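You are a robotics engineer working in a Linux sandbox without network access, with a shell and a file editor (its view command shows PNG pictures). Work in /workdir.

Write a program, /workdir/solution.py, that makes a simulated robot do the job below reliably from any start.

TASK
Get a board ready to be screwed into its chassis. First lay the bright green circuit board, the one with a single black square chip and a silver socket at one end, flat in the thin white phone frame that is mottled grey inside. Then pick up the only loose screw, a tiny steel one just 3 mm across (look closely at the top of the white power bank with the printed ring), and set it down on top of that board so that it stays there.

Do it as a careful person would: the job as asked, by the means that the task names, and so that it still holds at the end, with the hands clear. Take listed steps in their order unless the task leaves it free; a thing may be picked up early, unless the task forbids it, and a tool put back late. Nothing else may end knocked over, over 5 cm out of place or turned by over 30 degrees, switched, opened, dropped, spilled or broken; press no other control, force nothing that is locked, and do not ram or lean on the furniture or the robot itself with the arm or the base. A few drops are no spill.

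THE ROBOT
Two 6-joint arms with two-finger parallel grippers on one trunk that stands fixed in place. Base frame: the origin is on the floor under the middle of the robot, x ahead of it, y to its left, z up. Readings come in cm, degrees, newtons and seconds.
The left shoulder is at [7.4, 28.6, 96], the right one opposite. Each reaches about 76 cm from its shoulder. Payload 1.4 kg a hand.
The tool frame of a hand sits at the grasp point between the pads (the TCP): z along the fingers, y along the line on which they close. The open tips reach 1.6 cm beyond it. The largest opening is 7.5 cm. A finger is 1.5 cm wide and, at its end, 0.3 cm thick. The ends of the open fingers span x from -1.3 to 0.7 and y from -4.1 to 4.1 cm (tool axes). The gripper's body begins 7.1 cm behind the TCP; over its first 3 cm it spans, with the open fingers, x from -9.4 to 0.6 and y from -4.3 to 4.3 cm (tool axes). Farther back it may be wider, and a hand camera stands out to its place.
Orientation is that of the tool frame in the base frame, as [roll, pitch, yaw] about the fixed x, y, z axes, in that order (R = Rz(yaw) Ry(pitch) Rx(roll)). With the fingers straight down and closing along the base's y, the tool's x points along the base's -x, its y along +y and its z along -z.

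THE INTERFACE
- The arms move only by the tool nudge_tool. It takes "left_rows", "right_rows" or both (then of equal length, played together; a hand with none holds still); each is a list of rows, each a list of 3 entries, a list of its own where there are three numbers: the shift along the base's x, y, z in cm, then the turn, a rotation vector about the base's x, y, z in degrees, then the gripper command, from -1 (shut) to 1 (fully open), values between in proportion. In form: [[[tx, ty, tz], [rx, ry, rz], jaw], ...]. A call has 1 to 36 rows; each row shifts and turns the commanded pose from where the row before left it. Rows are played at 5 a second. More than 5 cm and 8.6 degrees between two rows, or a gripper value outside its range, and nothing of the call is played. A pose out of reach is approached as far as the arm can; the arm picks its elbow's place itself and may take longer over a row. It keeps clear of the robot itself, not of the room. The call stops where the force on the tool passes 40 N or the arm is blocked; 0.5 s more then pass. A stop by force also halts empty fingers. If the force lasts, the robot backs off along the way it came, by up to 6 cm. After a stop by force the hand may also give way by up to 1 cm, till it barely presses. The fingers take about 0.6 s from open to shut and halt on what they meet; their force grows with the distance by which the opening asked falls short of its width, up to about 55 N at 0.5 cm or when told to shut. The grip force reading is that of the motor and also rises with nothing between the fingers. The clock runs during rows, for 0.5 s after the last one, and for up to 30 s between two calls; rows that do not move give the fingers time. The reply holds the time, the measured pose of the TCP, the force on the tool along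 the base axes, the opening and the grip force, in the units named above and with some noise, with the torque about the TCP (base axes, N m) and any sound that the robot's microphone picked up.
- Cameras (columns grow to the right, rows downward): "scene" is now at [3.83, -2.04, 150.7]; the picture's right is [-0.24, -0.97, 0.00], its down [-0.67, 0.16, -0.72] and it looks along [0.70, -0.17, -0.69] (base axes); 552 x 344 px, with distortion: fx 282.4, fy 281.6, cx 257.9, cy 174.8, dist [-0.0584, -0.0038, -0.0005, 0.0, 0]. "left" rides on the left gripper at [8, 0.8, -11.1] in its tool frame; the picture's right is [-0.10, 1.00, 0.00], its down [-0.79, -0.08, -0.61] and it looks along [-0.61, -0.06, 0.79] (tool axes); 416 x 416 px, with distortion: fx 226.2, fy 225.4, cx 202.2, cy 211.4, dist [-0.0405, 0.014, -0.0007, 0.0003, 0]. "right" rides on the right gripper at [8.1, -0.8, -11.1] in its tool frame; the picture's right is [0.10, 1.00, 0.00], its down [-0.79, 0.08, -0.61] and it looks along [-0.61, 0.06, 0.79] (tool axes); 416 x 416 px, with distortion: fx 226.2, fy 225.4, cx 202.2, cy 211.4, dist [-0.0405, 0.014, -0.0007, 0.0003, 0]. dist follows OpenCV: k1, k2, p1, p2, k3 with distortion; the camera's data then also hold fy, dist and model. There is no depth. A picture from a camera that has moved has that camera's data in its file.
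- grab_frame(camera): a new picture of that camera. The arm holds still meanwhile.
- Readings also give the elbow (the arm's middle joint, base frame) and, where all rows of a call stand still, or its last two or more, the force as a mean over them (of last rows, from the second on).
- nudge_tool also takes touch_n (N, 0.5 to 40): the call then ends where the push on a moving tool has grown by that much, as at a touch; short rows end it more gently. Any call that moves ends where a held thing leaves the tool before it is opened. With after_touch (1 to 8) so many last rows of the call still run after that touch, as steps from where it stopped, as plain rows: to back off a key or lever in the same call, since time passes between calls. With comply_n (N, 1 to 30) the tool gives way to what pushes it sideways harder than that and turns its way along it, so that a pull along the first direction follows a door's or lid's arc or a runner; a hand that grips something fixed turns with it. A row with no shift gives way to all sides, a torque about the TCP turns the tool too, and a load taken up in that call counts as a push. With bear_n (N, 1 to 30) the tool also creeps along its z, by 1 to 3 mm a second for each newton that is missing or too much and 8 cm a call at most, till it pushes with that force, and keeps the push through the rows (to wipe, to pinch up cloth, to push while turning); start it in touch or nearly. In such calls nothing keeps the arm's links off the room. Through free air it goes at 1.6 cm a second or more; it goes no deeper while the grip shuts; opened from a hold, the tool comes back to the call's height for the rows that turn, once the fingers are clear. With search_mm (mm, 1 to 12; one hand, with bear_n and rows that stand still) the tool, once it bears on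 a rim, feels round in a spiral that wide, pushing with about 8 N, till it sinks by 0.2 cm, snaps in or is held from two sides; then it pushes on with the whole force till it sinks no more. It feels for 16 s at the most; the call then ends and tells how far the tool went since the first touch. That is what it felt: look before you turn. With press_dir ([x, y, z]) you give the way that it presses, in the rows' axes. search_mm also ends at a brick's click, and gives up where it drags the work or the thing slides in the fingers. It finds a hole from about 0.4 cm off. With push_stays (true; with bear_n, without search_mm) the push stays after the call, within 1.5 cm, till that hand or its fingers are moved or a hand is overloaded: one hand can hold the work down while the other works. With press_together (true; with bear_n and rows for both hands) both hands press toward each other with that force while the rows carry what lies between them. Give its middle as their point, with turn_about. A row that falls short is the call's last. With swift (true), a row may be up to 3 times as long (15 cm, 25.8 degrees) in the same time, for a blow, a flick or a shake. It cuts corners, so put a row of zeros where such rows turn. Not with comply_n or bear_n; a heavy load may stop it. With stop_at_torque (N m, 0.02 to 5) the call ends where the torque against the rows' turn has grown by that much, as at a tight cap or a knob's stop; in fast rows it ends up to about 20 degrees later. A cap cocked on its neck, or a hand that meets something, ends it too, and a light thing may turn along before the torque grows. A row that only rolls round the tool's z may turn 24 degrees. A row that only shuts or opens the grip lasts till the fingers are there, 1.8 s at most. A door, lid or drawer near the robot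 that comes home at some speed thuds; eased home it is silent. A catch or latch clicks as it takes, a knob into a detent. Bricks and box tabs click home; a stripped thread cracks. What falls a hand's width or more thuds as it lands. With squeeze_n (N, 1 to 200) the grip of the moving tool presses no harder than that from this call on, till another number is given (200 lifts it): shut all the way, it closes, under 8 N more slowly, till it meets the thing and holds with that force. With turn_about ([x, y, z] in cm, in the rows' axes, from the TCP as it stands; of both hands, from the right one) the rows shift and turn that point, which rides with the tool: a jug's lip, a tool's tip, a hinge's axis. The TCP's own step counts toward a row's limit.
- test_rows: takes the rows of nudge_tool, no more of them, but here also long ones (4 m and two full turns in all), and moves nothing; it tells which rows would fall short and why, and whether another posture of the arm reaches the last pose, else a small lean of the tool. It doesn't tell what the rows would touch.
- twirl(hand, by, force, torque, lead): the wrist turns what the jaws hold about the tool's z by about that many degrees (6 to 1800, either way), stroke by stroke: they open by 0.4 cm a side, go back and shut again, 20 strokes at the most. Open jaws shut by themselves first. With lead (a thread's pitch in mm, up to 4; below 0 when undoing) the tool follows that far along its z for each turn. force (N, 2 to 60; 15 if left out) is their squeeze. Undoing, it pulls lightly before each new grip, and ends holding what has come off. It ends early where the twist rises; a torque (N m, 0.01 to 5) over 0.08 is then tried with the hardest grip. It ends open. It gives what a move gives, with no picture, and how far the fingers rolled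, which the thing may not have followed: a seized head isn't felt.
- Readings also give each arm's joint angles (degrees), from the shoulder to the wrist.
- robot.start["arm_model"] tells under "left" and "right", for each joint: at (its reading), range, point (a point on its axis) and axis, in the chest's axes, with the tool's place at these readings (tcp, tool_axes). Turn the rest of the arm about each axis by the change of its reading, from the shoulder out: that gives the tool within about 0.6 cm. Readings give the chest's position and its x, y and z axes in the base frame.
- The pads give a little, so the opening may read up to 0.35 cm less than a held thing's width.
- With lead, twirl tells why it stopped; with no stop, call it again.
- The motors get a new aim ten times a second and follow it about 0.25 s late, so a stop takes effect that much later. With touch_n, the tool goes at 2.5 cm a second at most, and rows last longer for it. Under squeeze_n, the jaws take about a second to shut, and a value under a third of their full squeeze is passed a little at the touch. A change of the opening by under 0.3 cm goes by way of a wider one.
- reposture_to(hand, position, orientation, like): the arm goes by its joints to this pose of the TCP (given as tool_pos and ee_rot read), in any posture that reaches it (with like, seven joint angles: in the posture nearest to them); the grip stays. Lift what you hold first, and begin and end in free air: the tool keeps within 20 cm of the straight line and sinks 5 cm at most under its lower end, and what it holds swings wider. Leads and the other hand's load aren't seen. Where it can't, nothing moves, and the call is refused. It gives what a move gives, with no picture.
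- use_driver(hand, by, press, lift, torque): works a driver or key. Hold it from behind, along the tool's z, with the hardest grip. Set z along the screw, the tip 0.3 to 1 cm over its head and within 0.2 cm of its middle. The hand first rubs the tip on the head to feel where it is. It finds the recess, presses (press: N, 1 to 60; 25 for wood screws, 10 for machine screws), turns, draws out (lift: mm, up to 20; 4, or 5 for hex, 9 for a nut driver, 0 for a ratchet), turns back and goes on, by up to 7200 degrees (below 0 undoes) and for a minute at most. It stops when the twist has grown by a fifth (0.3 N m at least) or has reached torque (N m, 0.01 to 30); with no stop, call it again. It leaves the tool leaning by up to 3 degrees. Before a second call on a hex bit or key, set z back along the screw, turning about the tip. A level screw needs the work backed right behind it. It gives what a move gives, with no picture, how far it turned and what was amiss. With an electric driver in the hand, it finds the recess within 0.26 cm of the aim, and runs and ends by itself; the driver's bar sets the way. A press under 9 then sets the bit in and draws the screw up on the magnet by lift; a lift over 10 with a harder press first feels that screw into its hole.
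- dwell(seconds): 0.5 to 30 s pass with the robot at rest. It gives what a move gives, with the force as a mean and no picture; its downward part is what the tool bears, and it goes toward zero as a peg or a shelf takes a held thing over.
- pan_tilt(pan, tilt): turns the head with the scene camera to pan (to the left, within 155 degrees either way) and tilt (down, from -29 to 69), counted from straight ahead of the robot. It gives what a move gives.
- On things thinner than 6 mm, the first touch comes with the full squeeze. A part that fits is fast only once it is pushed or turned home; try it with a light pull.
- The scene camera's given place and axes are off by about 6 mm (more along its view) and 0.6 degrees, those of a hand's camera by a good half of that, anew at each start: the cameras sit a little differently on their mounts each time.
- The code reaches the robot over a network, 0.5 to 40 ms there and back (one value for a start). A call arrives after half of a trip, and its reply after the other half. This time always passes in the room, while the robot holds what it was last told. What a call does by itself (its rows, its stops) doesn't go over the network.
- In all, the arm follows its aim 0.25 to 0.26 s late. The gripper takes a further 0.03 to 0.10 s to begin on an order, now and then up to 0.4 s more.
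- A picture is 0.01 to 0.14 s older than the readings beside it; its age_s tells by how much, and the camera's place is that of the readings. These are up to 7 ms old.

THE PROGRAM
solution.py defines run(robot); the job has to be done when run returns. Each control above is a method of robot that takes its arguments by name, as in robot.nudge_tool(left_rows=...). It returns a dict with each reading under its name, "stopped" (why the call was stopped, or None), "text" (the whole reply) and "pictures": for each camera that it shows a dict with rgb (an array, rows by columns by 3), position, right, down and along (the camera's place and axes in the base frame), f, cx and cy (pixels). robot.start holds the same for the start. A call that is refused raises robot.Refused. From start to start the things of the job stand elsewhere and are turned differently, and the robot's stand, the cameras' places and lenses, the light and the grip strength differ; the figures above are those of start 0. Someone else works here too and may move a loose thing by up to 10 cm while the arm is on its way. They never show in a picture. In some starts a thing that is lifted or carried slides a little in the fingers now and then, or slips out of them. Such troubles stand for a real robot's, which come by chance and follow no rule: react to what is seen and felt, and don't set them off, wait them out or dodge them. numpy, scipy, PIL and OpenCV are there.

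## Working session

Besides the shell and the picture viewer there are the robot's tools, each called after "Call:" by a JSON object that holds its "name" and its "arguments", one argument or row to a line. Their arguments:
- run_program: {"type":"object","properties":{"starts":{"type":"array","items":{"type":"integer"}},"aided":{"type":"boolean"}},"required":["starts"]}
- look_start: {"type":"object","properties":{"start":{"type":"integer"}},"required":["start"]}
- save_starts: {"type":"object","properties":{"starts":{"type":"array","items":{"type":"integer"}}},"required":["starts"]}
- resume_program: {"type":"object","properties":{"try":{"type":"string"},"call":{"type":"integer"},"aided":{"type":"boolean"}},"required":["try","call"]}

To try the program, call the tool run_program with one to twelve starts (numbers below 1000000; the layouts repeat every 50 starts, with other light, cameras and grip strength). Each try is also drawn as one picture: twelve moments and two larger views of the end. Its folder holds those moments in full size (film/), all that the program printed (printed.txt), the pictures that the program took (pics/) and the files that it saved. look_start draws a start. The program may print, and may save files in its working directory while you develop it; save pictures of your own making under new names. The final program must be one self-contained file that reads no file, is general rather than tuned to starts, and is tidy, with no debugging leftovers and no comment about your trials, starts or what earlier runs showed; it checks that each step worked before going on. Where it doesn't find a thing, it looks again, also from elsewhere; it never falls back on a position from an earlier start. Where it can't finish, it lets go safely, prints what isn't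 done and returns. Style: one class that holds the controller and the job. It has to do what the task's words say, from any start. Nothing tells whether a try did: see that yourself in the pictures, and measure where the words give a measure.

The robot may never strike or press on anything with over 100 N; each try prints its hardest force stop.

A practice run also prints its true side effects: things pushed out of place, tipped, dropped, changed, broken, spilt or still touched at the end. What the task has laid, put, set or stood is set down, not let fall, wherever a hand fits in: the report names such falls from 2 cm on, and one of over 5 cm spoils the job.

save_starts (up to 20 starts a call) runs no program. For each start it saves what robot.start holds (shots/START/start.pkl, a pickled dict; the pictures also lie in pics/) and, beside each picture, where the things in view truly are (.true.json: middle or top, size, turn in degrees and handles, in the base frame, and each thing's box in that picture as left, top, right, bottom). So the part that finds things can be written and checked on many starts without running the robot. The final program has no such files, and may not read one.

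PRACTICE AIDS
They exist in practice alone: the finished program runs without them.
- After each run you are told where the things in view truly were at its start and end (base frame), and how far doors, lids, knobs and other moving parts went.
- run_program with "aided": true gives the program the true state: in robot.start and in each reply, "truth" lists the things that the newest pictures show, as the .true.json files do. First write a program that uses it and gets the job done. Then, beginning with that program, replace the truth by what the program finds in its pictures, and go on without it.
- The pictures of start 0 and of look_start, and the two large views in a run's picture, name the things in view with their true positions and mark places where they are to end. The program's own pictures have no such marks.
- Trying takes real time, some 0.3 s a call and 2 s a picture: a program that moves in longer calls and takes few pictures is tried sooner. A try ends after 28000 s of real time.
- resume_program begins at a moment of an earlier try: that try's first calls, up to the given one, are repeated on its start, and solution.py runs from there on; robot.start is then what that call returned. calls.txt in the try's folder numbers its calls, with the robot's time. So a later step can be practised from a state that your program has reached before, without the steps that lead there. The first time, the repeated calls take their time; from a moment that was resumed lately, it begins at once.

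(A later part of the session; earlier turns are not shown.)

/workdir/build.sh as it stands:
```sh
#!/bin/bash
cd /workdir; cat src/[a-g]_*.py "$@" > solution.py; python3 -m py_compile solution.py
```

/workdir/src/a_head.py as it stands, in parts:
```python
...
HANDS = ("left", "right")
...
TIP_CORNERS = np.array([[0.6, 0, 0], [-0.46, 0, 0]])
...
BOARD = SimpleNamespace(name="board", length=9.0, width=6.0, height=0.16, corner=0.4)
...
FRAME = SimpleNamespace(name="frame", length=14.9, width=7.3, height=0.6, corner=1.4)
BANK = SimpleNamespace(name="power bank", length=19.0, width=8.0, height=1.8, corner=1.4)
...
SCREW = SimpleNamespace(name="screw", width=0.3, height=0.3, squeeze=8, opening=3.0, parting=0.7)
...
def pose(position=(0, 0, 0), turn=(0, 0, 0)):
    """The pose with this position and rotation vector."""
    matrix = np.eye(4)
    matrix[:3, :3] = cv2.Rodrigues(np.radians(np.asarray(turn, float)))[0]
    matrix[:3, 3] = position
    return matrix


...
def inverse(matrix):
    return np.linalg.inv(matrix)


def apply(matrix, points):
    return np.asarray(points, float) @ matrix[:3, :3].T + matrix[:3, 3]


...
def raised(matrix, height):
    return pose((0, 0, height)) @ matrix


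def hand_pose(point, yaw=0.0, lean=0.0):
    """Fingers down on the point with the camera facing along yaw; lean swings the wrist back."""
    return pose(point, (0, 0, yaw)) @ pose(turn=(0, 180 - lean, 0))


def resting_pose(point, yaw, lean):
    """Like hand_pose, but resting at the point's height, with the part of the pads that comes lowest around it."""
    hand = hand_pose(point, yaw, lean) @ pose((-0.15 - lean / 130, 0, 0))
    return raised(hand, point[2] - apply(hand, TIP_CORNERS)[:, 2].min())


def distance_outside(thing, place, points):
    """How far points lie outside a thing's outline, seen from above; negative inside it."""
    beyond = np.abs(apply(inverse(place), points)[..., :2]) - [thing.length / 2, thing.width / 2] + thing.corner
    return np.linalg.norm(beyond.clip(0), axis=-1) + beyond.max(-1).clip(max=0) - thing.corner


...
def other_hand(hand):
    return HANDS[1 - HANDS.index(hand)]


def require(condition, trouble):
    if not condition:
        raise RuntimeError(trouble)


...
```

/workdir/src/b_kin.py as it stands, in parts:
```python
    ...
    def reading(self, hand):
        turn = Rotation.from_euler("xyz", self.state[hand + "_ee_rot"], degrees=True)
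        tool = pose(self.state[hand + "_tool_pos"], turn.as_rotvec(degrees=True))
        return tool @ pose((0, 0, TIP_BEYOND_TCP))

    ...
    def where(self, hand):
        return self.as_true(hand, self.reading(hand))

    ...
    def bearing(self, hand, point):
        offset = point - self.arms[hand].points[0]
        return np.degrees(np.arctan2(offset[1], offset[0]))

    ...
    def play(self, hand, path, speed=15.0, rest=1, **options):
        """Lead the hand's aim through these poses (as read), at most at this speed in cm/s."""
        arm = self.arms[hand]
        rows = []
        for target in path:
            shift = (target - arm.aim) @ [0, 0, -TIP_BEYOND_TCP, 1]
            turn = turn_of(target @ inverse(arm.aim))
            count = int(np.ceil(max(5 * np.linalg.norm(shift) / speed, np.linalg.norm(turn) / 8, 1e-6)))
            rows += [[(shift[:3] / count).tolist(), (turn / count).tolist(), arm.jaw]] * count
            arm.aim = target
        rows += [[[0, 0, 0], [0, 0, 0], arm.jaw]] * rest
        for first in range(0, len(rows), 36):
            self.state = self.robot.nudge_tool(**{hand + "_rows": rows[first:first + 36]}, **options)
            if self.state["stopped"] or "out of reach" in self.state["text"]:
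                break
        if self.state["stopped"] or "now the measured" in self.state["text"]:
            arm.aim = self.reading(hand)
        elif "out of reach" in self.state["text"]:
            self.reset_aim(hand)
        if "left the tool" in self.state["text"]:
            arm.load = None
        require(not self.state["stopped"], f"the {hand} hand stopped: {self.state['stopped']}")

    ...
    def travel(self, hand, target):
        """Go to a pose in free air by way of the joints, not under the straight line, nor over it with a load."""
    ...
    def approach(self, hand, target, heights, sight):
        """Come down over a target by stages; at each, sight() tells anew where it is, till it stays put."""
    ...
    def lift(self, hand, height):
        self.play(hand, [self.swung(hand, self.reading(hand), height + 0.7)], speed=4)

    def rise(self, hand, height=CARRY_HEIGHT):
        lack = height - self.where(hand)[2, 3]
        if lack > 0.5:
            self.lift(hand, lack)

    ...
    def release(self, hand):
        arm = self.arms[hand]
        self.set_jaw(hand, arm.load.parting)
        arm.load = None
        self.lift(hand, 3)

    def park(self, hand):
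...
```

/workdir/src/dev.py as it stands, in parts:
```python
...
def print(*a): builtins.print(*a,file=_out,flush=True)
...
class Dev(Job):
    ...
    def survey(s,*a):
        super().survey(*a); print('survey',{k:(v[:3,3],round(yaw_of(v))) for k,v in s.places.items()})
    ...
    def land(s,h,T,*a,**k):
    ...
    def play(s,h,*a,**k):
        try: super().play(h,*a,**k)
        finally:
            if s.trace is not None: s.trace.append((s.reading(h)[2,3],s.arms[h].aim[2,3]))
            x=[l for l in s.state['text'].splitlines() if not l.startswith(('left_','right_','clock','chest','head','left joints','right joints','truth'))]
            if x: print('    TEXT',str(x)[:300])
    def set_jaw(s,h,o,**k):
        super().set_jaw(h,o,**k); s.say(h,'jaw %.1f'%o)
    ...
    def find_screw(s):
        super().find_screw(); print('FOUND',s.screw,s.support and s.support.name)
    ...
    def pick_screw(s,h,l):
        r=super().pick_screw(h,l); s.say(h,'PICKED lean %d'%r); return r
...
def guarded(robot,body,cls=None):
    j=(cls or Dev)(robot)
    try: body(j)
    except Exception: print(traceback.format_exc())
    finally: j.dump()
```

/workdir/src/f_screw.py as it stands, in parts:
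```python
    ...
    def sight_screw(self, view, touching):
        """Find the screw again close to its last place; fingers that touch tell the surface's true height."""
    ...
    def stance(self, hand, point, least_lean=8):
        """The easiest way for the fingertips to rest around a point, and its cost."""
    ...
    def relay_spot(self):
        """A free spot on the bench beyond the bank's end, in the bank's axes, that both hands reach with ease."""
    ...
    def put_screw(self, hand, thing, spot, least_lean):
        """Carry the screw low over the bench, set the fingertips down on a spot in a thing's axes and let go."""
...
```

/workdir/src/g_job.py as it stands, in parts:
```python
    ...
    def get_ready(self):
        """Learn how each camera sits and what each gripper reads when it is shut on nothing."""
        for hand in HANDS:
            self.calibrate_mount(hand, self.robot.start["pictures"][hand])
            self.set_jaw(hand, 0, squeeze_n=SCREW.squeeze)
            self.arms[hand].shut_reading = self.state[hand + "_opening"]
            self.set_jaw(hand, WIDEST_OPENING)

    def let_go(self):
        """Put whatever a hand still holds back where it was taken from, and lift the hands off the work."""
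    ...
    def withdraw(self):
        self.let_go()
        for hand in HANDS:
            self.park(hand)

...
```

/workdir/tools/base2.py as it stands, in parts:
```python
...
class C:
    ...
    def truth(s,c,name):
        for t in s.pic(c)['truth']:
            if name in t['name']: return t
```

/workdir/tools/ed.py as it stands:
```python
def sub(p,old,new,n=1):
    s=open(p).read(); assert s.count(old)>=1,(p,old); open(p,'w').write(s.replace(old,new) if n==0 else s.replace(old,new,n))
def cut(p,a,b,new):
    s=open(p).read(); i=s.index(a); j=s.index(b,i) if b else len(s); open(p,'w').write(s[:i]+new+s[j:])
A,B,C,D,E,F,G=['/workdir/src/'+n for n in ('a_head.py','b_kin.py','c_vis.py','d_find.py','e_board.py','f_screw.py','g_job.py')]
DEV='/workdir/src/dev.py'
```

View /workdir/view/a.png

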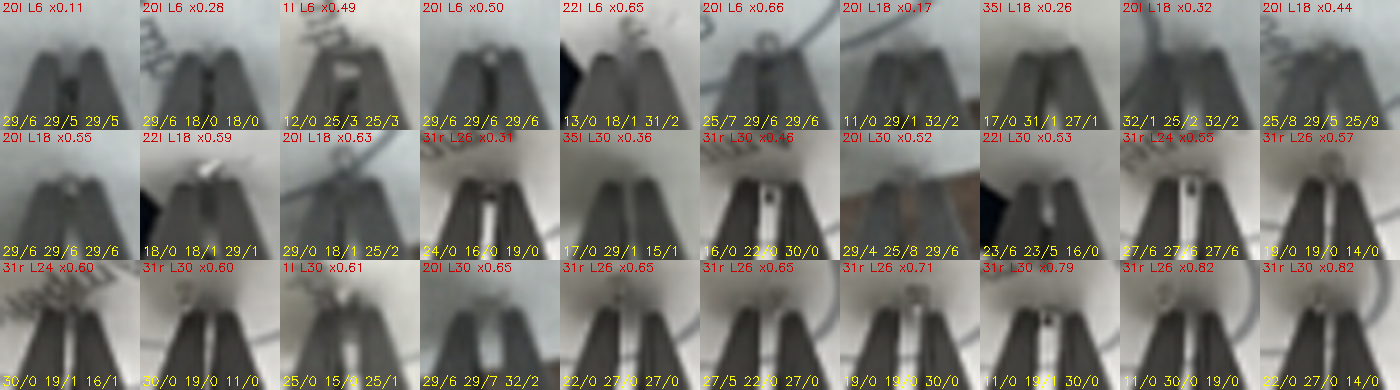

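```bash
cd /workdir && cat > /tmp/t9.py <<'EOF'
def rp(point,yaw,lean,x):
    hand = hand_pose(point, yaw, lean) @ pose((-x, 0, 0))
    return raised(hand, point[2] - apply(hand, TIP_CORNERS)[:, 2].min())
class Dev3(Dev):
    tilts=[]
    def look(s,c):
        v=super().look(c); t=s.truth.get('tiny loose screw')
        if t: s.tilts.append(t['tilt'])
        return v
def body(j):
    j.get_ready(); j.survey(); rng=np.random.default_rng(int(j.places['board'][0,3]*100))
    j.find_screw(); h='left'; j.pick_screw(h,0)
    bank=j.places['power bank']; home=min([np.array([x,y,76.]) for x in range(36,46,2) for y in range(-6,5,2)],key=lambda p:np.linalg.norm(p[:2]-[41,-1])+5*max(0,7-min(distance_outside(t,j.places[t.name],p) for t in (BANK,FRAME,BOARD))))
    j.put_screw(h,BANK,apply(inverse(bank),home),0); j.screw,j.support=j.where(h)[:3,3],None; j.screw[2]=76
    h=HANDS[rng.integers(2)]; a=j.arms[h]; j.park(other_hand(h)); j.find_screw()
    G=lambda:'%.2f/%.0f'%(j.state[h+'_opening'],j.state[h+'_finger_force']); bad=0
    for n in range(16):
      try:
        lean=[4,16,10,16,22][n%5]; S=j.screw.copy(); yaw=j.bearing(h,S); loc=None; x=rng.uniform(.3,.55)
        def sight(touching=False):
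            nonlocal S,loc
            v=j.look(h); S=j.sight_screw(v,touching)
            if touching:
                low=apply(v.hand,TIP_CORNERS)[:,2].min(); loc=np.r_[apply(inverse(v.hand),np.r_[S[:2],low+.15])[:2],np.degrees(v.hand[2,1])]
            return rp(S,yaw,lean,x)
        j.set_jaw(h,3); j.tilts.clear()
        T=j.approach(h,rp(S,yaw,lean,x),(3,),sight)
        j.land(h,T,(0.2,0.5),0.8,lambda:sight(True)); R=[]; idx=len(j.log); t0=j.tilts[-1:] 
        for k in range(3):
            j.set_jaw(h,.9); j.set_jaw(h,.2); R.append(G())
            held=j.state[h+'_finger_force']>2.5
            if held or j.state[h+'_opening']<.22: break
        if held:
            a.load=SCREW; j.rise(h); R.append('up '+G()); j.look(h)
            P=home+[rng.uniform(-2,2),rng.uniform(-2,2),0]; l2=min(lean+int(rng.choice([20,28,36])),46)
            T=resting_pose(P,j.bearing(h,P),l2); j.travel(h,raised(T,2)); j.land(h,T,(1,1),0.8); R.append('put %d '%l2+G())
            j.screw=np.r_[j.where(h)[:2,3],76]; j.release(h)
        else: j.look(h); j.set_jaw(h,1.5); j.lift(h,3)
        print('CYCLE',h[0],'lean',lean,'loc',loc,'#%d'%idx,'was',t0,*R)
      except RuntimeError as e:
        print('TROUBLE',e); bad+=1
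        if bad>2: break
        j.set_jaw(h,1.5); a.load=None; j.rise(h); j.find_screw()
        if j.support: break
    j.withdraw()
def run(robot): guarded(robot,body,Dev3)
EOF
sed -i "s/if x: print('    TEXT',str(x)\[:300\])/x=[l for l in x if not l.startswith('stops so far')]\n            if x: print('    TEXT',str(x)[:300])/" src/dev.py; ./build.sh src/dev.py /tmp/t9.py
```

```text
(no output)
```

Call:
{"name": "run_program", "arguments": {
  "starts": [1,2,3,5,8,11],
  "aided": true
}}

```text
start 1: the program ran to its end; ended at 263 s after 154 calls; force stops 0; side effects: loose screw tipped; picture: runs/034_start1/film.png
truly, at the start (base frame, cm): charging board middle [37.3, -7.1, 76.3], turned -167.0 degrees; white phone frame middle [53.7, -0.2, 76.3], turned -36.0 degrees; power bank button middle [45.4, 11.9, 77.9], slid to -0.0 (shut 0.0, open 0.2); wireless power bank middle [42.9, 20.0, 76.9], turned 0.0 degrees; red opened phone middle [63.5, 12.0, 76.4], turned -90.0 degrees; gold back cover middle [78.0, 20.5, 76.3], turned -4.0 degrees
truly, at the end (base frame, cm): charging board middle [37.3, -7.1, 76.3], turned -167.0 degrees; white phone frame middle [53.7, -0.2, 76.3], turned -36.0 degrees; wireless power bank middle [42.9, 20.0, 76.9], turned 0.0 degrees; power bank button middle [45.4, 11.9, 77.9], slid to -0.0 (shut 0.0, open 0.2)
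truly, parts that move: power bank button slides from 0 (shut) to 2 (open) mm: -0 at the start, -0 to -0 on the way, -0 at the end; hot plate power button slides from 0 (shut) to 2 (open) mm: -0 at the start, -0 to -0 on the way, -0 at the end; hot plate dial turns from -50 (shut) to 50 (open) degrees: -50 at the start, -50 to -50 on the way, -50 at the end; alcohol spray bottle trigger turns from 0 (shut) to 20 (open) degrees: -0 at the start, -0 to -0 on the way, -0 at the end

start 2: the program ran to its end; ended at 145 s after 80 calls; force stops 0; side effects: none; picture: runs/034_start2/film.png
truly, at the start (base frame, cm): charging board middle [43.8, -22.4, 76.3], turned 109.0 degrees; white phone frame middle [56.0, -8.0, 76.3], turned 145.0 degrees; power bank button middle [55.4, 6.9, 77.9], slid to -0.0 (shut 0.0, open 0.2); wireless power bank middle [52.9, 15.0, 76.9], turned 0.0 degrees
truly, at the end (base frame, cm): charging board middle [43.8, -22.4, 76.3], turned 109.0 degrees; white phone frame middle [56.0, -8.0, 76.3], turned 145.0 degrees; power bank button middle [55.4, 6.8, 77.9], slid to -0.0 (shut 0.0, open 0.2); wireless power bank middle [52.9, 14.9, 76.9], turned 0.0 degrees; red opened phone middle [73.5, 7.0, 76.4], turned -90.0 degrees
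truly, parts that move: power bank button slides from 0 (shut) to 2 (open) mm: -0 at the start, -0 to -0 on the way, -0 at the end; hot plate dial turns from -50 (shut) to 50 (open) degrees: -50 at the start, -50 to -50 on the way, -50 at the end; hot plate power button slides from 0 (shut) to 2 (open) mm: -0 at the start, -0 to -0 on the way, -0 at the end

start 3: the program ran to its end; ended at 38 s after 17 calls; force stops 0; side effects: loose screw was dragged, not carried; picture: runs/034_start3/film.png
truly, at the start (base frame, cm): charging board middle [49.6, -23.9, 76.3], turned 64.0 degrees; white phone frame middle [55.8, -5.2, 76.3], turned 153.0 degrees; power bank button middle [50.4, 6.9, 77.9], slid to -0.0 (shut 0.0, open 0.2); wireless power bank middle [47.9, 15.0, 76.9], turned 0.0 degrees; red opened phone middle [68.5, 7.0, 76.4], turned -90.0 degrees
truly, at the end (base frame, cm): charging board middle [49.6, -23.9, 76.3], turned 64.0 degrees; white phone frame middle [55.8, -5.2, 76.3], turned 153.0 degrees; wireless power bank middle [47.9, 15.0, 76.9], turned 0.0 degrees; power bank button middle [50.4, 6.9, 77.9], slid to -0.0 (shut 0.0, open 0.2); red opened phone middle [68.5, 7.0, 76.4], turned -90.0 degrees; gold back cover middle [83.0, 15.5, 76.3], turned -4.0 degrees; hot plate power button middle [84.3, 4.8, 79.1], slid to -0.0 (shut 0.0, open 0.2); dark grey phone middle [87.0, 33.4, 76.9], turned 13.0 degrees; hot plate dial middle [83.5, -7.8, 78.8], turned to -50.0 degrees (shut -50.0, open 50.0); beige rag middle [89.9, 27.3, 77.0], its own corners [[81.3, 30.9, 76.3], [84.9, 19.7, 76.2], [97.4, 24.5, 76.6], [95.2, 34.7, 76.8]], 73% lying open; screen hot plate middle [90.0, -2.0, 79.6], turned -90.0 degrees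; green precision screwdriver middle [87.5, 42.1, 77.0], turned -6.0 degrees
truly, parts that move: power bank button slides from 0 (shut) to 2 (open) mm: -0 at the start, -0 to -0 on the way, -0 at the end; hot plate power button slides from 0 (shut) to 2 (open) mm: -0 at the start, -0 to -0 on the way, -0 at the end; hot plate dial turns from -50 (shut) to 50 (open) degrees: -50 at the start, -50 to -50 on the way, -50 at the end

start 5: the program ran to its end; ended at 364 s after 222 calls; force stops 0; side effects: none; picture: runs/034_start5/film.png
truly, at the start (base frame, cm): charging board middle [49.2, -19.9, 76.3], turned 150.0 degrees; white phone frame middle [56.6, -4.7, 76.3], turned -165.0 degrees; wireless power bank middle [47.9, 15.0, 76.9], turned 0.0 degrees; power bank button middle [50.4, 6.9, 77.9], slid to -0.0 (shut 0.0, open 0.2); red opened phone middle [68.5, 7.0, 76.4], turned -90.0 degrees
truly, at the end (base frame, cm): charging board middle [49.2, -19.9, 76.3], turned 150.0 degrees; white phone frame middle [56.6, -4.7, 76.3], turned -165.0 degrees; hot plate dial middle [83.5, -7.8, 78.8], turned to -50.0 degrees (shut -50.0, open 50.0); red opened phone middle [68.5, 7.0, 76.4], turned -90.0 degrees; battery charger middle [87.5, -25.0, 77.4], turned -90.0 degrees; charger lid middle [88.6, -24.9, 79.3], turned to -0.0 degrees (shut 0.0, open 105.0); wireless power bank middle [47.9, 15.0, 76.9], turned 0.0 degrees; hot plate power button middle [84.3, 4.8, 79.1], slid to -0.0 (shut 0.0, open 0.2); screen hot plate middle [90.0, -2.0, 79.6], turned -90.0 degrees; cordless soldering iron middle [84.2, -46.5, 78.6], turned 0.0 degrees; soldering iron rest middle [82.4, -46.5, 77.4], turned 0.0 degrees; gold back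 cover middle [83.0, 15.5, 76.3], turned -4.0 degrees; screen hot plate cord middle [100.5, -13.8, 78.3]
truly, parts that move: power bank button slides from 0 (shut) to 2 (open) mm: -0 at the start, -0 to -0 on the way, -0 at the end; hot plate power button slides from 0 (shut) to 2 (open) mm: -0 at the start, -0 to -0 on the way, -0 at the end; hot plate dial turns from -50 (shut) to 50 (open) degrees: -50 at the start, -50 to -50 on the way, -50 at the end; charger lid turns from 0 (shut) to 105 (open) degrees: -0 at the start, -0 to -0 on the way, -0 at the end; charger power button slides from 0 (shut) to 2 (open) mm: -0 at the start, -0 to -0 on the way, -0 at the end; alcohol spray bottle trigger turns from 0 (shut) to 20 (open) degrees: -0 at the start, -0 to -0 on the way, -0 at the end

start 8: the program ran to its end; ended at 503 s after 296 calls; force stops 0; side effects: none; picture: runs/034_start8/film.png
truly, at the start (base frame, cm): charging board middle [40.8, -30.0, 76.3], turned -30.0 degrees; white phone frame middle [43.8, -10.6, 76.3], turned 44.0 degrees; wireless power bank middle [47.9, 10.0, 76.9], turned 0.0 degrees; power bank button middle [50.4, 1.9, 77.9], slid to -0.0 (shut 0.0, open 0.2); red opened phone middle [68.5, 2.0, 76.4], turned -90.0 degrees
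truly, at the end (base frame, cm): charging board middle [40.8, -30.0, 76.3], turned -30.0 degrees; white phone frame middle [43.8, -10.6, 76.3], turned 44.0 degrees; power bank button middle [50.3, 1.8, 77.9], slid to -0.0 (shut 0.0, open 0.2); wireless power bank middle [47.8, 9.9, 76.9], turned 0.0 degrees; red opened phone middle [68.5, 2.0, 76.4], turned -90.0 degrees; hot plate dial middle [83.5, -12.8, 78.8], turned to -50.0 degrees (shut -50.0, open 50.0)
truly, parts that move: power bank button slides from 0 (shut) to 2 (open) mm: -0 at the start, -0 to -0 on the way, -0 at the end; hot plate dial turns from -50 (shut) to 50 (open) degrees: -50 at the start, -50 to -50 on the way, -50 at the end; hot plate power button slides from 0 (shut) to 2 (open) mm: -0 at the start, -0 to -0 on the way, -0 at the end

start 11: the program ran to its end; ended at 38 s after 17 calls; force stops 0; side effects: loose screw was dragged, not carried; picture: runs/034_start11/film.png
truly, at the start (base frame, cm): charging board middle [36.4, -16.1, 76.3], turned -80.0 degrees; white phone frame middle [57.6, -11.0, 76.3], turned 105.0 degrees; power bank button middle [45.4, 6.9, 77.9], slid to -0.0 (shut 0.0, open 0.2); wireless power bank middle [42.9, 15.0, 76.9], turned 0.0 degrees; red opened phone middle [63.5, 7.0, 76.4], turned -90.0 degrees
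truly, at the end (base frame, cm): charging board middle [36.4, -16.1, 76.3], turned -80.0 degrees; white phone frame middle [57.6, -11.0, 76.3], turned 105.0 degrees; wireless power bank middle [42.9, 15.0, 76.9], turned 0.0 degrees; power bank button middle [45.4, 6.9, 77.9], slid to -0.0 (shut 0.0, open 0.2); red opened phone middle [63.5, 7.0, 76.4], turned -90.0 degrees; gold back cover middle [78.0, 15.5, 76.3], turned -4.0 degrees; hot plate power button middle [79.3, 4.8, 79.1], slid to -0.0 (shut 0.0, open 0.2); dark grey phone middle [82.0, 33.4, 76.9], turned 13.0 degrees; hot plate dial middle [78.5, -7.8, 78.8], turned to -50.0 degrees (shut -50.0, open 50.0); beige rag middle [84.9, 27.3, 77.0], its own corners [[76.3, 30.9, 76.3], [79.9, 19.7, 76.2], [92.4, 24.5, 76.6], [90.2, 34.7, 76.8]], 73% lying open; screen hot plate middle [85.0, -2.0, 79.6], turned -90.0 degrees; green precision screwdriver middle [82.5, 42.1, 77.0], turned -6.0 degrees
truly, parts that move: power bank button slides from 0 (shut) to 2 (open) mm: -0 at the start, -0 to -0 on the way, -0 at the end; hot plate power button slides from 0 (shut) to 2 (open) mm: -0 at the start, -0 to -0 on the way, -0 at the end; hot plate dial turns from -50 (shut) to 50 (open) degrees: -50 at the start, -50 to -50 on the way, -50 at the end
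```

```bash
cd /workdir; for d in runs/034_*; do echo $d; grep -h "^CYCLE\|^TROUBLE\|Error" $d/out.txt | sed 's/CYCLE //; s/ #[0-9]*//; s/lean /L/; s/loc \[ *\([^ ]*\) *[^ ]* *\([^ ]*\) *\]/x\1 r\2/; s/0\.\([0-9][0-9]\/\)/\1/g; s/was //' | cut -c1-90; done
```

```text
runs/034_start1
TROUBLE the right hand fell short of its goal
TROUBLE the right hand fell short of its goal
TROUBLE the right hand fell short of its goal
runs/034_start11
    raise RuntimeError(trouble)
RuntimeError: the screw is no longer where it was
runs/034_start2
runs/034_start3
    raise RuntimeError(trouble)
RuntimeError: the screw is no longer where it was
runs/034_start5
TROUBLE the left hand found no surface under it
TROUBLE the screw is no longer where it was
    raise RuntimeError(trouble)
RuntimeError: the screw is no longer where it was
    raise RuntimeError(trouble)
RuntimeError: the screw is nowhere to be seen
runs/034_start8
r L4 x0.17 r0.13 [] 32/0 25/8 up 28/8 put 40 25/7
TROUBLE the right hand stopped: stopped in row 3 (right hand): the held thing left the too
r L10 x0.7 r0.05 [0] 28/6 up 28/6 put 46 28/7
r L16 x0.45 r-0.17 [] 25/1 28/5 up 28/5 put 44 28/6
r L22 x0.35 r0.11 [] 25/1 23/0 12/1
TROUBLE the right hand stopped: stopped in row 4 (right hand): the held thing left the too
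```

```bash
cd /workdir && f() { grep -v "poised" runs/034_start$1/out.txt | sed 's/board\[[^ ]* [^ ]* [^ ]*//; s/lag.*\] F/F/' | cut -c1-160; }; f 2 | tail -8; echo; f 1 | grep -B5 -m1 TROUBLE; echo; f 5 | grep -B4 -m1 TROUBLE; echo; f 8 | grep -B4 "^TROUBLE"
```

```text
                                         ^^^^^^^^^^^^^^^^^^^^^^^^^^^^^^^^^^^^^^^^
           ~~~~~~~~~~~~^^
Refused: it found no way there; nothing moved


  look#22 left t=134 
    spot power bank [43.44 18.48 76.  ] 89.7 err [ 3.02  2.35  0.   -0.43] q [ 41.    9.9 122.7  26.8  90.3   0.9]
    specks wood 25.4@[36.5  2.2] 2.9@[26.8  2. ] 1.9@[38.1  8.3]
FOUND [36.52  2.23 76.  ] None
    jaw 3.0 r true [ 26.81 -42.1   93.05] F [1.88, -1.13, 0.13] op 3.0 0.0  138.2
TROUBLE the right hand fell short of its goal

    jaw 3.0 l true [27.02 39.91 92.82] F [2.71, 0.2, 0.36] op 3.02 0.1  170.7
  look#29 left t=176 
    specks wood 16.9@[40.1 -2.2] 1.3@[38.7 -1.7] 1.2@[39.9 -1.3]
    trace z-floor/aim-floor 2.93/2.91 2.87/2.56 2.89/2.87 2.85/2.52 2.91/2.88 2.82/2.53 2.87/2.84 2.88/2.49 2.87/2.85 2.80/2.50 2.80/2.79 2.64/2.44 2.64/2.64 2.
TROUBLE the left hand found no surface under it

    sighted miss [ 0.08  0.2  -0.15]
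    landed miss [-0.22  0.07  0.12] [-0.2  0.4  0.2] r true [39.76  0.98 76.29] F [-3.7, -2.1, 2.3] op 3.04 0.1  218.6
    jaw 0.9 r true [39.78  0.98 76.27] F [-3.29, -2.69, 1.66] op 0.85 0.1  220.8
    TEXT ['stopped in row 3 (right hand): the held thing left the tool; the commanded pose is now the measured one']
TROUBLE the right hand stopped: stopped in row 3 (right hand): the held thing left the tool; the commanded pose is now the measured one
--
    jaw 0.2 r true [39.39 -1.   76.11] F [1.03, 0.71, 2.34] op 0.25 9.7  436.7
  look#52 right t=439  screw[40.6, -1.7, 79.2]/-115.0/4
    TEXT ['stopped in row 4 (right hand): the held thing left the tool; the commanded pose is now the measured one']
    trace z-floor/aim-floor 1.72/1.72
TROUBLE the right hand stopped: stopped in row 4 (right hand): the held thing left the tool; the commanded pose is now the measured one
```

```bash
cd /workdir && f() { sed 's/board\[[^ ]* [^ ]* [^ ]*//; s/\] F.*op/ op/' runs/034_start$1/out.txt | cut -c1-250; }; f 2 | grep -B7 -m1 Traceback; tail -4 runs/034_start2/calls.txt | cut -c1-250;  echo; grep -h "TEXT" runs/034_start[15]/out.txt | sort | uniq -c | sort -rn | head -5 | cut -c1-330; f 5 | grep -A3 -m1 "look#29";  f 1 | grep -A6 -m1 "^TROUBLE"
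```

```text
    specks wood 1.8@[62.4 10.1] 1.7@[70.4 15.3] 1.5@[64.9 14.7]
  look#20 left t=135 
    spot frame [55.5  -7.97 76.  ] 142.7 err [ 0.85 -3.35  0.    0.31] q [33.8 33.4 90.6 40.4 86.8 -0.3]
    specks wood 19.1@[39.9 -2. ] 1.8@[46.4  3.2] 1.6@[43.1 -2.2]
FOUND [39.87 -1.99 76.  ] None
    jaw 3.0 r true [ 27.01 -42.05  92.94] lag [ 0.01 -0.05 -0.06] [-0.2  0.2  0.1 op 2.99 0.1  140.1
    TEXT ['right hand out of reach, approached as far as the arm can: row 20 (row 20: the arm would meet the other arm; short by 2.3 cm and 2.0 degrees)']
Traceback (most recent call last):
76 135.4 s nudge_tool
77 135.4 s grab_frame
78 140.1 s nudge_tool
79 144.6 s nudge_tool

  look#29 left t=176 
    specks wood 16.9@[40.1 -2.2] 1.3@[38.7 -1.7] 1.2@[39.9 -1.3]
    poised l true [41.02 -2.83 78.16] lag [ 0.04  0.04 -0.05] [0.  0.  0.1 op 3.02 0.0  182.9
    trace z-floor/aim-floor 2.93/2.91 2.87/2.56 2.89/2.87 2.85/2.52 2.91/2.88 2.82/2.53 2.87/2.84 2.88/2.49 2.87/2.85 2.80/2.50 2.80/2.79 2.64/2.44 2.64/2.64 2.64/2.29 2.65/2.63 2.35/2.28 2.38/2.37 2.36/2.02 2.37/2.36 2.36/2.01
TROUBLE the right hand fell short of its goal
    jaw 1.5 r true [39.82 -0.59 80.92] lag [ 0.05 -0.04  0.05] [ 0.1 -0.  -0.1 op 1.5 0.0  145.3
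    jaw 7.5 r true [39.81 -0.58 80.92] lag [ 0.04 -0.03  0.05] [ 0.1 -0.  -0.1 op 7.5 0.0  146.8
  look#23 left t=156  screw[36.3, 3.9, 76.1]/154.0/116
    spot power bank [43.69 19.46 76.  ] 90.3 err [ 1.23  1.2   0.   -0.45] q [ 18.   18.  106.7  35.9  94.5  16.7]
  look#24 left t=159 
    spot power bank [42.89 19.52 76.  ] 90.4 err [ 1.18  4.14  0.   -1.11] q [ 16.5  22.9 118.    1.7  99.1  13.8]
```

```bash
cd /workdir && python3 - <<'EOF'
exec(open('tools/ed.py').read())
cut(B,'''        for first in range(0, len(rows), 36):''','''    def set_jaw''','''        told = ""
        for first in range(0, len(rows), 36):
            self.state = self.robot.nudge_tool(**{hand + "_rows": rows[first:first + 36]}, **options)
            told += self.state["text"]
            if self.state["stopped"]:
                break
        if "left the tool" in told:
            arm.load = None
        if self.state["stopped"] or "now the measured" in told:
            arm.aim = self.reading(hand)
        elif "out of reach" in told:
            self.reset_aim(hand)
        require(not self.state["stopped"], f"the {hand} hand stopped: {self.state['stopped']}")

    def reset_aim(self, hand):
        """After a move that fell short, make the hand aim where it is."""
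        here = self.reading(hand)
        self.state = self.robot.reposture_to(hand=hand, position=self.state[hand + "_tool_pos"],
                                             orientation=self.state[hand + "_ee_rot"],
                                             like=self.state[hand + "_joint angles"])
        self.arms[hand].aim = here

''')
T='/tmp/t9.py'
cut(T,"    j.find_screw(); h='left'","    G=lambda","""    for k in range(4):
        try:
            j.let_go(); j.find_screw(); h='left'
            if not j.support: break
            j.pick_screw(h,0); j.put_screw(h,BANK,j.relay_spot(),0); j.screw,j.support=j.where(h)[:3,3],None; j.screw[2]=76
        except RuntimeError as e: print('TROUBLE0',e)
    bank=j.places['power bank']; home=min([np.array([x,y,76.]) for x in range(36,50,1) for y in range(-12,5,1)],key=lambda p:np.linalg.norm(p[:2]-[42,-3])+5*max(0,6-min(distance_outside(t,j.places[t.name],p) for t in (BANK,FRAME,BOARD))))
    h=HANDS[rng.integers(2)]; a=j.arms[h]; j.park(other_hand(h))
""")
sub(T,"a.load=None; j.rise(h); j.find_screw()","a.load=None; j.rise(h); j.find_screw(); j.park(other_hand(h))")
sub(T,"if bad>2","if bad>5")
sub(T,"lean=[4,16,10,16,22][n%5]; S=j.screw.copy();","lean=[8,16,12,18][n%4]; S=j.screw.copy(); lean=max(lean,j.stance(h,S).lean);")
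sub(T,"rng.uniform(-2,2),rng.uniform(-2,2)","rng.uniform(-1,1),rng.uniform(-1,1)")
EOF
./build.sh src/dev.py /tmp/t9.py
cat > tools/cyc.sh <<'EOF'
for d in runs/$1_*; do echo $d; grep -h "^CYCLE\|^TROUBLE\|^[A-Za-z]*Error\|^Refused" $d/out.txt | sed 's/CYCLE //; s/ #[0-9]*//; s/lean /L/; s/loc \[ *\([^ ]*\) *[^ ]* *\([^ ]*\) *\]/x\1/; s/0\.\([0-9][0-9]\/\)/\1/g; s/was //; s/the .* stopped in//; s/; the comm.*//' | cut -c1-70; done
EOF
```

```text
(no output)
```

Call:
{"name": "run_program", "arguments": {
  "starts": [2,5,13,19,32],
  "aided": true
}}

```text
start 2: the program ran to its end; ended at 921 s after 584 calls; force stops 1, the hardest at 40 N; side effects: loose screw tipped; loose screw on the floor; loose screw was dropped, not set down; picture: runs/035_start2/film.png
truly, at the start (base frame, cm): charging board middle [43.8, -22.4, 76.3], turned 109.0 degrees; white phone frame middle [56.0, -8.0, 76.3], turned 145.0 degrees; power bank button middle [55.4, 6.9, 77.9], slid to -0.0 (shut 0.0, open 0.2); wireless power bank middle [52.9, 15.0, 76.9], turned 0.0 degrees
truly, at the end (base frame, cm): charging board middle [43.8, -22.4, 76.3], turned 109.0 degrees; white phone frame middle [56.0, -8.0, 76.3], turned 145.0 degrees; wireless power bank middle [52.9, 15.0, 76.9], turned 0.0 degrees
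truly, parts that move: power bank button slides from 0 (shut) to 2 (open) mm: -0 at the start, -0 to -0 on the way, -0 at the end; hot plate dial turns from -50 (shut) to 50 (open) degrees: -50 at the start, -50 to -50 on the way, -50 at the end; hot plate power button slides from 0 (shut) to 2 (open) mm: -0 at the start, -0 to -0 on the way, -0 at the end; charger lid turns from 0 (shut) to 105 (open) degrees: -0 at the start, -0 to -0 on the way, -0 at the end; charger power button slides from 0 (shut) to 2 (open) mm: -0 at the start, -0 to -0 on the way, -0 at the end

start 5: the program ran to its end; ended at 976 s after 646 calls; force stops 0; side effects: none; picture: runs/035_start5/film.png
truly, at the start (base frame, cm): charging board middle [49.2, -19.9, 76.3], turned 150.0 degrees; white phone frame middle [56.6, -4.7, 76.3], turned -165.0 degrees; wireless power bank middle [47.9, 15.0, 76.9], turned 0.0 degrees; power bank button middle [50.4, 6.9, 77.9], slid to -0.0 (shut 0.0, open 0.2); red opened phone middle [68.5, 7.0, 76.4], turned -90.0 degrees
truly, at the end (base frame, cm): charging board middle [49.2, -19.9, 76.3], turned 150.0 degrees; white phone frame middle [56.6, -4.7, 76.3], turned -165.0 degrees; wireless power bank middle [47.9, 14.9, 76.9], turned 0.0 degrees; power bank button middle [50.4, 6.8, 77.9], slid to -0.0 (shut 0.0, open 0.2)
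truly, parts that move: power bank button slides from 0 (shut) to 2 (open) mm: -0 at the start, -0 to -0 on the way, -0 at the end; hot plate power button slides from 0 (shut) to 2 (open) mm: -0 at the start, -0 to -0 on the way, -0 at the end; hot plate dial turns from -50 (shut) to 50 (open) degrees: -50 at the start, -50 to -50 on the way, -50 at the end; alcohol spray bottle trigger turns from 0 (shut) to 20 (open) degrees: -0 at the start, -0 to -0 on the way, -0 at the end; charger lid turns from 0 (shut) to 105 (open) degrees: -0 at the start, -0 to -0 on the way, -0 at the end; charger power button slides from 0 (shut) to 2 (open) mm: -0 at the start, -0 to -0 on the way, -0 at the end

start 13: the program ran to its end; ended at 359 s after 218 calls; force stops 1, the hardest at 40 N; side effects: none; picture: runs/035_start13/film.png
truly, at the start (base frame, cm): charging board middle [48.6, -29.5, 76.3], turned -152.0 degrees; white phone frame middle [66.5, -6.5, 76.3], turned 87.0 degrees; power bank button middle [50.4, 6.9, 77.9], slid to -0.0 (shut 0.0, open 0.2); wireless power bank middle [47.9, 15.0, 76.9], turned 0.0 degrees; red opened phone middle [68.5, 7.0, 76.4], turned -90.0 degrees
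truly, at the end (base frame, cm): charging board middle [48.6, -29.5, 76.3], turned -152.0 degrees; white phone frame middle [66.5, -6.5, 76.3], turned 87.0 degrees; charger power button middle [82.7, -28.2, 78.5], slid to -0.0 (shut 0.0, open 0.2); battery charger middle [87.5, -25.0, 77.4], turned -90.0 degrees; charger lid middle [88.6, -24.9, 79.3], turned to -0.0 degrees (shut 0.0, open 105.0); hot plate dial middle [83.5, -7.8, 78.8], turned to -50.0 degrees (shut -50.0, open 50.0); screen hot plate middle [90.0, -2.0, 79.6], turned -90.0 degrees; screen hot plate cord middle [100.5, -13.8, 78.3]; hot plate power button middle [84.3, 4.8, 79.1], slid to -0.0 (shut 0.0, open 0.2); cordless soldering iron middle [84.2, -46.5, 78.6], turned 0.0 degrees; soldering iron rest middle [82.4, -46.5, 77.4], turned 0.0 degrees; red opened phone middle [68.5, 7.0, 76.4], turned -90.0 degrees; battery charger cord middle [100.2, -31.4, 78.3]; screen hot plate plug middle [104.0, -16.0, 87.0], turned -90.0 degrees; battery charger plug middle [104.0, -33.0, 87.0], turned -90.0 degrees; gold back cover middle [83.0, 15.5, 76.3], turned -4.0 degrees
truly, parts that move: power bank button slides from 0 (shut) to 2 (open) mm: -0 at the start, -0 to -0 on the way, -0 at the end; hot plate power button slides from 0 (shut) to 2 (open) mm: -0 at the start, -0 to -0 on the way, -0 at the end; hot plate dial turns from -50 (shut) to 50 (open) degrees: -50 at the start, -50 to -50 on the way, -50 at the end; charger lid turns from 0 (shut) to 105 (open) degrees: -0 at the start, -0 to -0 on the way, -0 at the end; charger power button slides from 0 (shut) to 2 (open) mm: -0 at the start, -0 to -0 on the way, -0 at the end

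start 19: the program ran to its end; ended at 965 s after 611 calls; force stops 0; side effects: none; picture: runs/035_start19/film.png
truly, at the start (base frame, cm): charging board middle [39.3, -29.7, 76.3], turned 34.0 degrees; white phone frame middle [62.9, -11.8, 76.3], turned -86.0 degrees; wireless power bank middle [47.9, 10.0, 76.9], turned 0.0 degrees; power bank button middle [50.4, 1.9, 77.9], slid to -0.0 (shut 0.0, open 0.2); red opened phone middle [68.5, 2.0, 76.4], turned -90.0 degrees
truly, at the end (base frame, cm): charging board middle [39.3, -29.7, 76.3], turned 34.0 degrees; white phone frame middle [62.9, -11.8, 76.3], turned -86.0 degrees; wireless power bank middle [47.9, 10.0, 76.9], turned 0.0 degrees
truly, parts that move: power bank button slides from 0 (shut) to 2 (open) mm: -0 at the start, -0 to -0 on the way, -0 at the end; hot plate dial turns from -50 (shut) to 50 (open) degrees: -50 at the start, -50 to -50 on the way, -50 at the end; hot plate power button slides from 0 (shut) to 2 (open) mm: -0 at the start, -0 to -0 on the way, -0 at the end

start 32: the program ran to its end; ended at 779 s after 518 calls; force stops 0; side effects: loose screw tipped; loose screw on the floor; loose screw was dropped, not set down; picture: runs/035_start32/film.png
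truly, at the start (base frame, cm): charging board middle [49.2, -20.9, 76.3], turned -121.0 degrees; white phone frame middle [66.7, -10.3, 76.3], turned -6.0 degrees; wireless power bank middle [52.9, 15.0, 76.9], turned 0.0 degrees; power bank button middle [55.4, 6.9, 77.9], slid to -0.0 (shut 0.0, open 0.2); red opened phone middle [73.5, 7.0, 76.4], turned -90.0 degrees
truly, at the end (base frame, cm): charging board middle [49.2, -20.9, 76.3], turned -121.0 degrees; white phone frame middle [66.7, -10.3, 76.3], turned -6.0 degrees; wireless power bank middle [52.9, 15.0, 76.9], turned 0.0 degrees
truly, parts that move: power bank button slides from 0 (shut) to 2 (open) mm: -0 at the start, -0 to -0 on the way, -0 at the end; hot plate power button slides from 0 (shut) to 2 (open) mm: -0 at the start, -0 to -0 on the way, -0 at the end; hot plate dial turns from -50 (shut) to 50 (open) degrees: -50 at the start, -50 to -50 on the way, -50 at the end; right mat lid turns from 0 (shut) to 142 (open) degrees: -0 at the start, -0 to -0 on the way, -0 at the end; middle mat lid turns from 0 (shut) to 142 (open) degrees: -0 at the start, -0 to -0 on the way, -0 at the end; charger lid turns from 0 (shut) to 105 (open) degrees: -0 at the start, -0 to -0 on the way, -0 at the end; charger power button slides from 0 (shut) to 2 (open) mm: -0 at the start, -0 to -0 on the way, -0 at the end; alcohol spray bottle trigger turns from 0 (shut) to 20 (open) degrees: -0 at the start, -0 to -0 on the way, -0 at the end
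```

```bash
cd /workdir; bash tools/cyc.sh 035
```

```text
runs/035_start13
r L8 x0.61 [0] 19/0
r L16 x0.44 [0] 26/0 16/0
r L12 x0.3 [0] 29/5 up 29/6 put 40 29/5
TROUBLE  row 3 (right hand): the force on the tool passed its limit at
RuntimeError:  row 3 (right hand): the force on the tool passed its li
RuntimeError: the screw is nowhere to be seen
runs/035_start19
r L8 x0.61 [0] 35/0 26/4 up 26/4 put 28 26/4
r L16 x0.39 [0] 23/6 up 23/6 put 36 23/6
r L12 x0.47 [0] 10/2
r L18 x0.58 [] 23/13 up 23/14 put 46 23/13
r L8 x0.32 [0] 12/0
r L16 x0.45 [] 20/0
TROUBLE the screw is no longer where it was
r L18 x0.36 [0] 29/0 33/0 26/7 up 26/7 put 38 26/8
TROUBLE  row 3 (right hand): the held thing left the tool
r L16 x0.31 [0] 27/6 up 27/6 put 36 27/6
r L12 x0.51 [] 29/5 up 29/5 put 40 29/6
r L18 x0.54 [0] 20/0
r L8 x0.56 [0] 23/13 up 23/14 put 36 23/14
TROUBLE  row 3 (right hand): the held thing left the tool
TROUBLE  row 3 (right hand): the held thing left the tool
r L18 x0.51 [0] 23/16 up 23/17 put 46 23/16
runs/035_start2
TROUBLE0 the screw is no longer where it was
r L12 x0.35 [0] 23/7 up 23/7 put 40 23/7
TROUBLE  row 1 (right hand): the force on the tool passed its limit at
r L12 x0.31 [0] 21/0
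r L18 x0.54 [0] 08/0
TROUBLE  row 3 (right hand): the held thing left the tool
r L16 x0.32 [0] 26/10 up 26/10 put 44 26/10
r L12 x0.24 [0] 26/9 up 26/9 put 46 26/9
r L18 x0.18 [0] 16/0
r L8 x0.44 [0] 26/7 up 26/7 put 44 26/7
r L16 x0.5 [0] 08/0
TROUBLE  row 3 (right hand): the held thing left the tool
r L18 x0.5 [0] 26/0 29/0 34/0
TROUBLE the screw is no longer where it was
runs/035_start32
TROUBLE0 the screw stayed behind
TROUBLE0 the fingers missed the screw
TROUBLE the screw is no longer where it was
TROUBLE  row 3 (left hand): the held thing left the tool
TROUBLE the screw is no longer where it was
TROUBLE the screw is no longer where it was
l L40 x0.32 [116] 25/6 up 25/7 put 46 25/6
l L16 x0.47 [] 29/5 up 29/4 put 36 29/5
l L12 x0.42 [] 25/10 up 25/10 put 46 25/10
l L18 x0.39 [] 19/0
l L10 x0.4 [116] 25/12 up 23/12 put 30 23/12
l L16 x0.5 [116] 21/0
l L12 x0.47 [] 21/0
TROUBLE the screw is no longer where it was
runs/035_start5
l L8 x0.44 [] 18/0
TROUBLE the screw is no longer where it was
l L12 x0.16 [] 22/0 11/0
TROUBLE  row 3 (left hand): the held thing left the tool
l L8 x0.36 [0] 29/5 up 29/5 put 44 29/6
TROUBLE  row 3 (left hand): the held thing left the tool
l L12 x0.43 [] 36/0 18/0
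TROUBLE the screw is no longer where it was
l L8 x0.41 [] 32/0 25/6 up 25/7 put 44 25/8
l L16 x0.43 [] 25/10 up 25/11 put 36 25/10
l L12 x0.3 [] 36/0 22/0 22/0
l L18 x0.31 [] 14/0
l L8 x0.28 [] 29/5 up 29/5 put 28 29/4
TROUBLE  row 1 (left hand): the held thing left the tool
l L12 x0.42 [] 14/0
l L18 x0.35 [0] 29/4 up 29/4 put 46 29/4
```

```bash
cd /workdir && python3 - <<'EOF'
exec(open('tools/ed.py').read())
T='/tmp/t9.py'
s=open(T).read(); open('/tmp/t10.py','w').write(s); T='/tmp/t10.py'
cut(T,"    for n in range(16):","    j.withdraw()","""    for n in range(20):
      try:
        lean=[8,16,12,20][n%4]; S=j.screw.copy(); lean=max(lean,j.stance(h,S).lean); yaw=j.bearing(h,S); loc=None
        x=max(.6-rng.uniform(.10,.20)/np.tan(np.radians(lean)),rng.uniform(-.3,-.15))
        def sight(touching=False):
            nonlocal S,loc
            v=j.look(h); S=j.sight_screw(v,touching)
            if touching:
                low=apply(v.hand,TIP_CORNERS)[:,2].min(); loc=np.r_[apply(inverse(v.hand),np.r_[S[:2],low+.15])[:2],np.degrees(v.hand[2,1])]
            return rp(S,yaw,lean,x)
        j.set_jaw(h,3); j.tilts.clear()
        T=j.approach(h,rp(S,yaw,lean,x),(3,),sight)
        j.land(h,T,(0.2,0.5),0.8,lambda:sight(True)); R=[]; idx=len(j.log); t0=j.tilts[-1:]; z0=j.reading(h)
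        j.set_jaw(h,.9); z1=j.reading(h)
        try: j.set_jaw(h,0,squeeze_n=8)
        except RuntimeError as e: R.append('STOP-'+('left' if 'left the' in str(e) else 'force'))
        z2=j.reading(h); R.append(G()+' dx %.2f dz %.2f'%(apply(inverse(z0),z2[:3,3])[0],(z2-z1)[2,3]))
        if 'thud' in j.state['text']: R.append('THUD')
        a.load=SCREW; w=j.where(h)[:3,3]
        try:
            j.rise(h,78.5); j.look(h); R.append('up '+G())
            P=home+[rng.uniform(-1,1),1.2*(-1)**n,0]; l2=min(lean+int(rng.choice([12,20,28])),46)
            T=resting_pose(P,j.bearing(h,P),l2); j.travel(h,raised(T,2)); j.land(h,T,(1,1),0.8); R.append('put %d '%l2+G())
        except RuntimeError as e: R.append('SLIP')
        w2=j.where(h)[:3,3]; j.screw=np.r_[w2[:2],76]; a.load=SCREW; j.release(h); j.set_jaw(h,3)
        head=('CYCLE',h[0],'lean',lean,'loc',loc,'#%d'%idx,'was',t0,*R)
        try: j.travel(h,resting_pose(j.screw+[0,0,3],yaw,lean)); j.sight_screw(j.look(h),False)
        except RuntimeError:
            try: j.find_screw(); j.park(other_hand(h))
            except RuntimeError: print(*head,'LOST'); break
        print(*head,'from %.1f to %.1f'%(np.linalg.norm((j.screw-w)[:2]),np.linalg.norm((j.screw-w2)[:2])))
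        if j.support: break
      except RuntimeError as e:
        print('TROUBLE',e); bad+=1
        if bad>3: break
        j.set_jaw(h,1.5); a.load=None; j.rise(h); j.find_screw(); j.park(other_hand(h))
        if j.support: break
""")
sub(T,"h=HANDS[rng.integers(2)]","h=HANDS[int(j.places['power bank'][1,3]<12.5 or j.places['power bank'][0,3]>50)]")
EOF
./build.sh src/dev.py /tmp/t10.py; sed -i 's/cut -c1-70/cut -c1-100/' tools/cyc.sh
```

```text
(no output)
```

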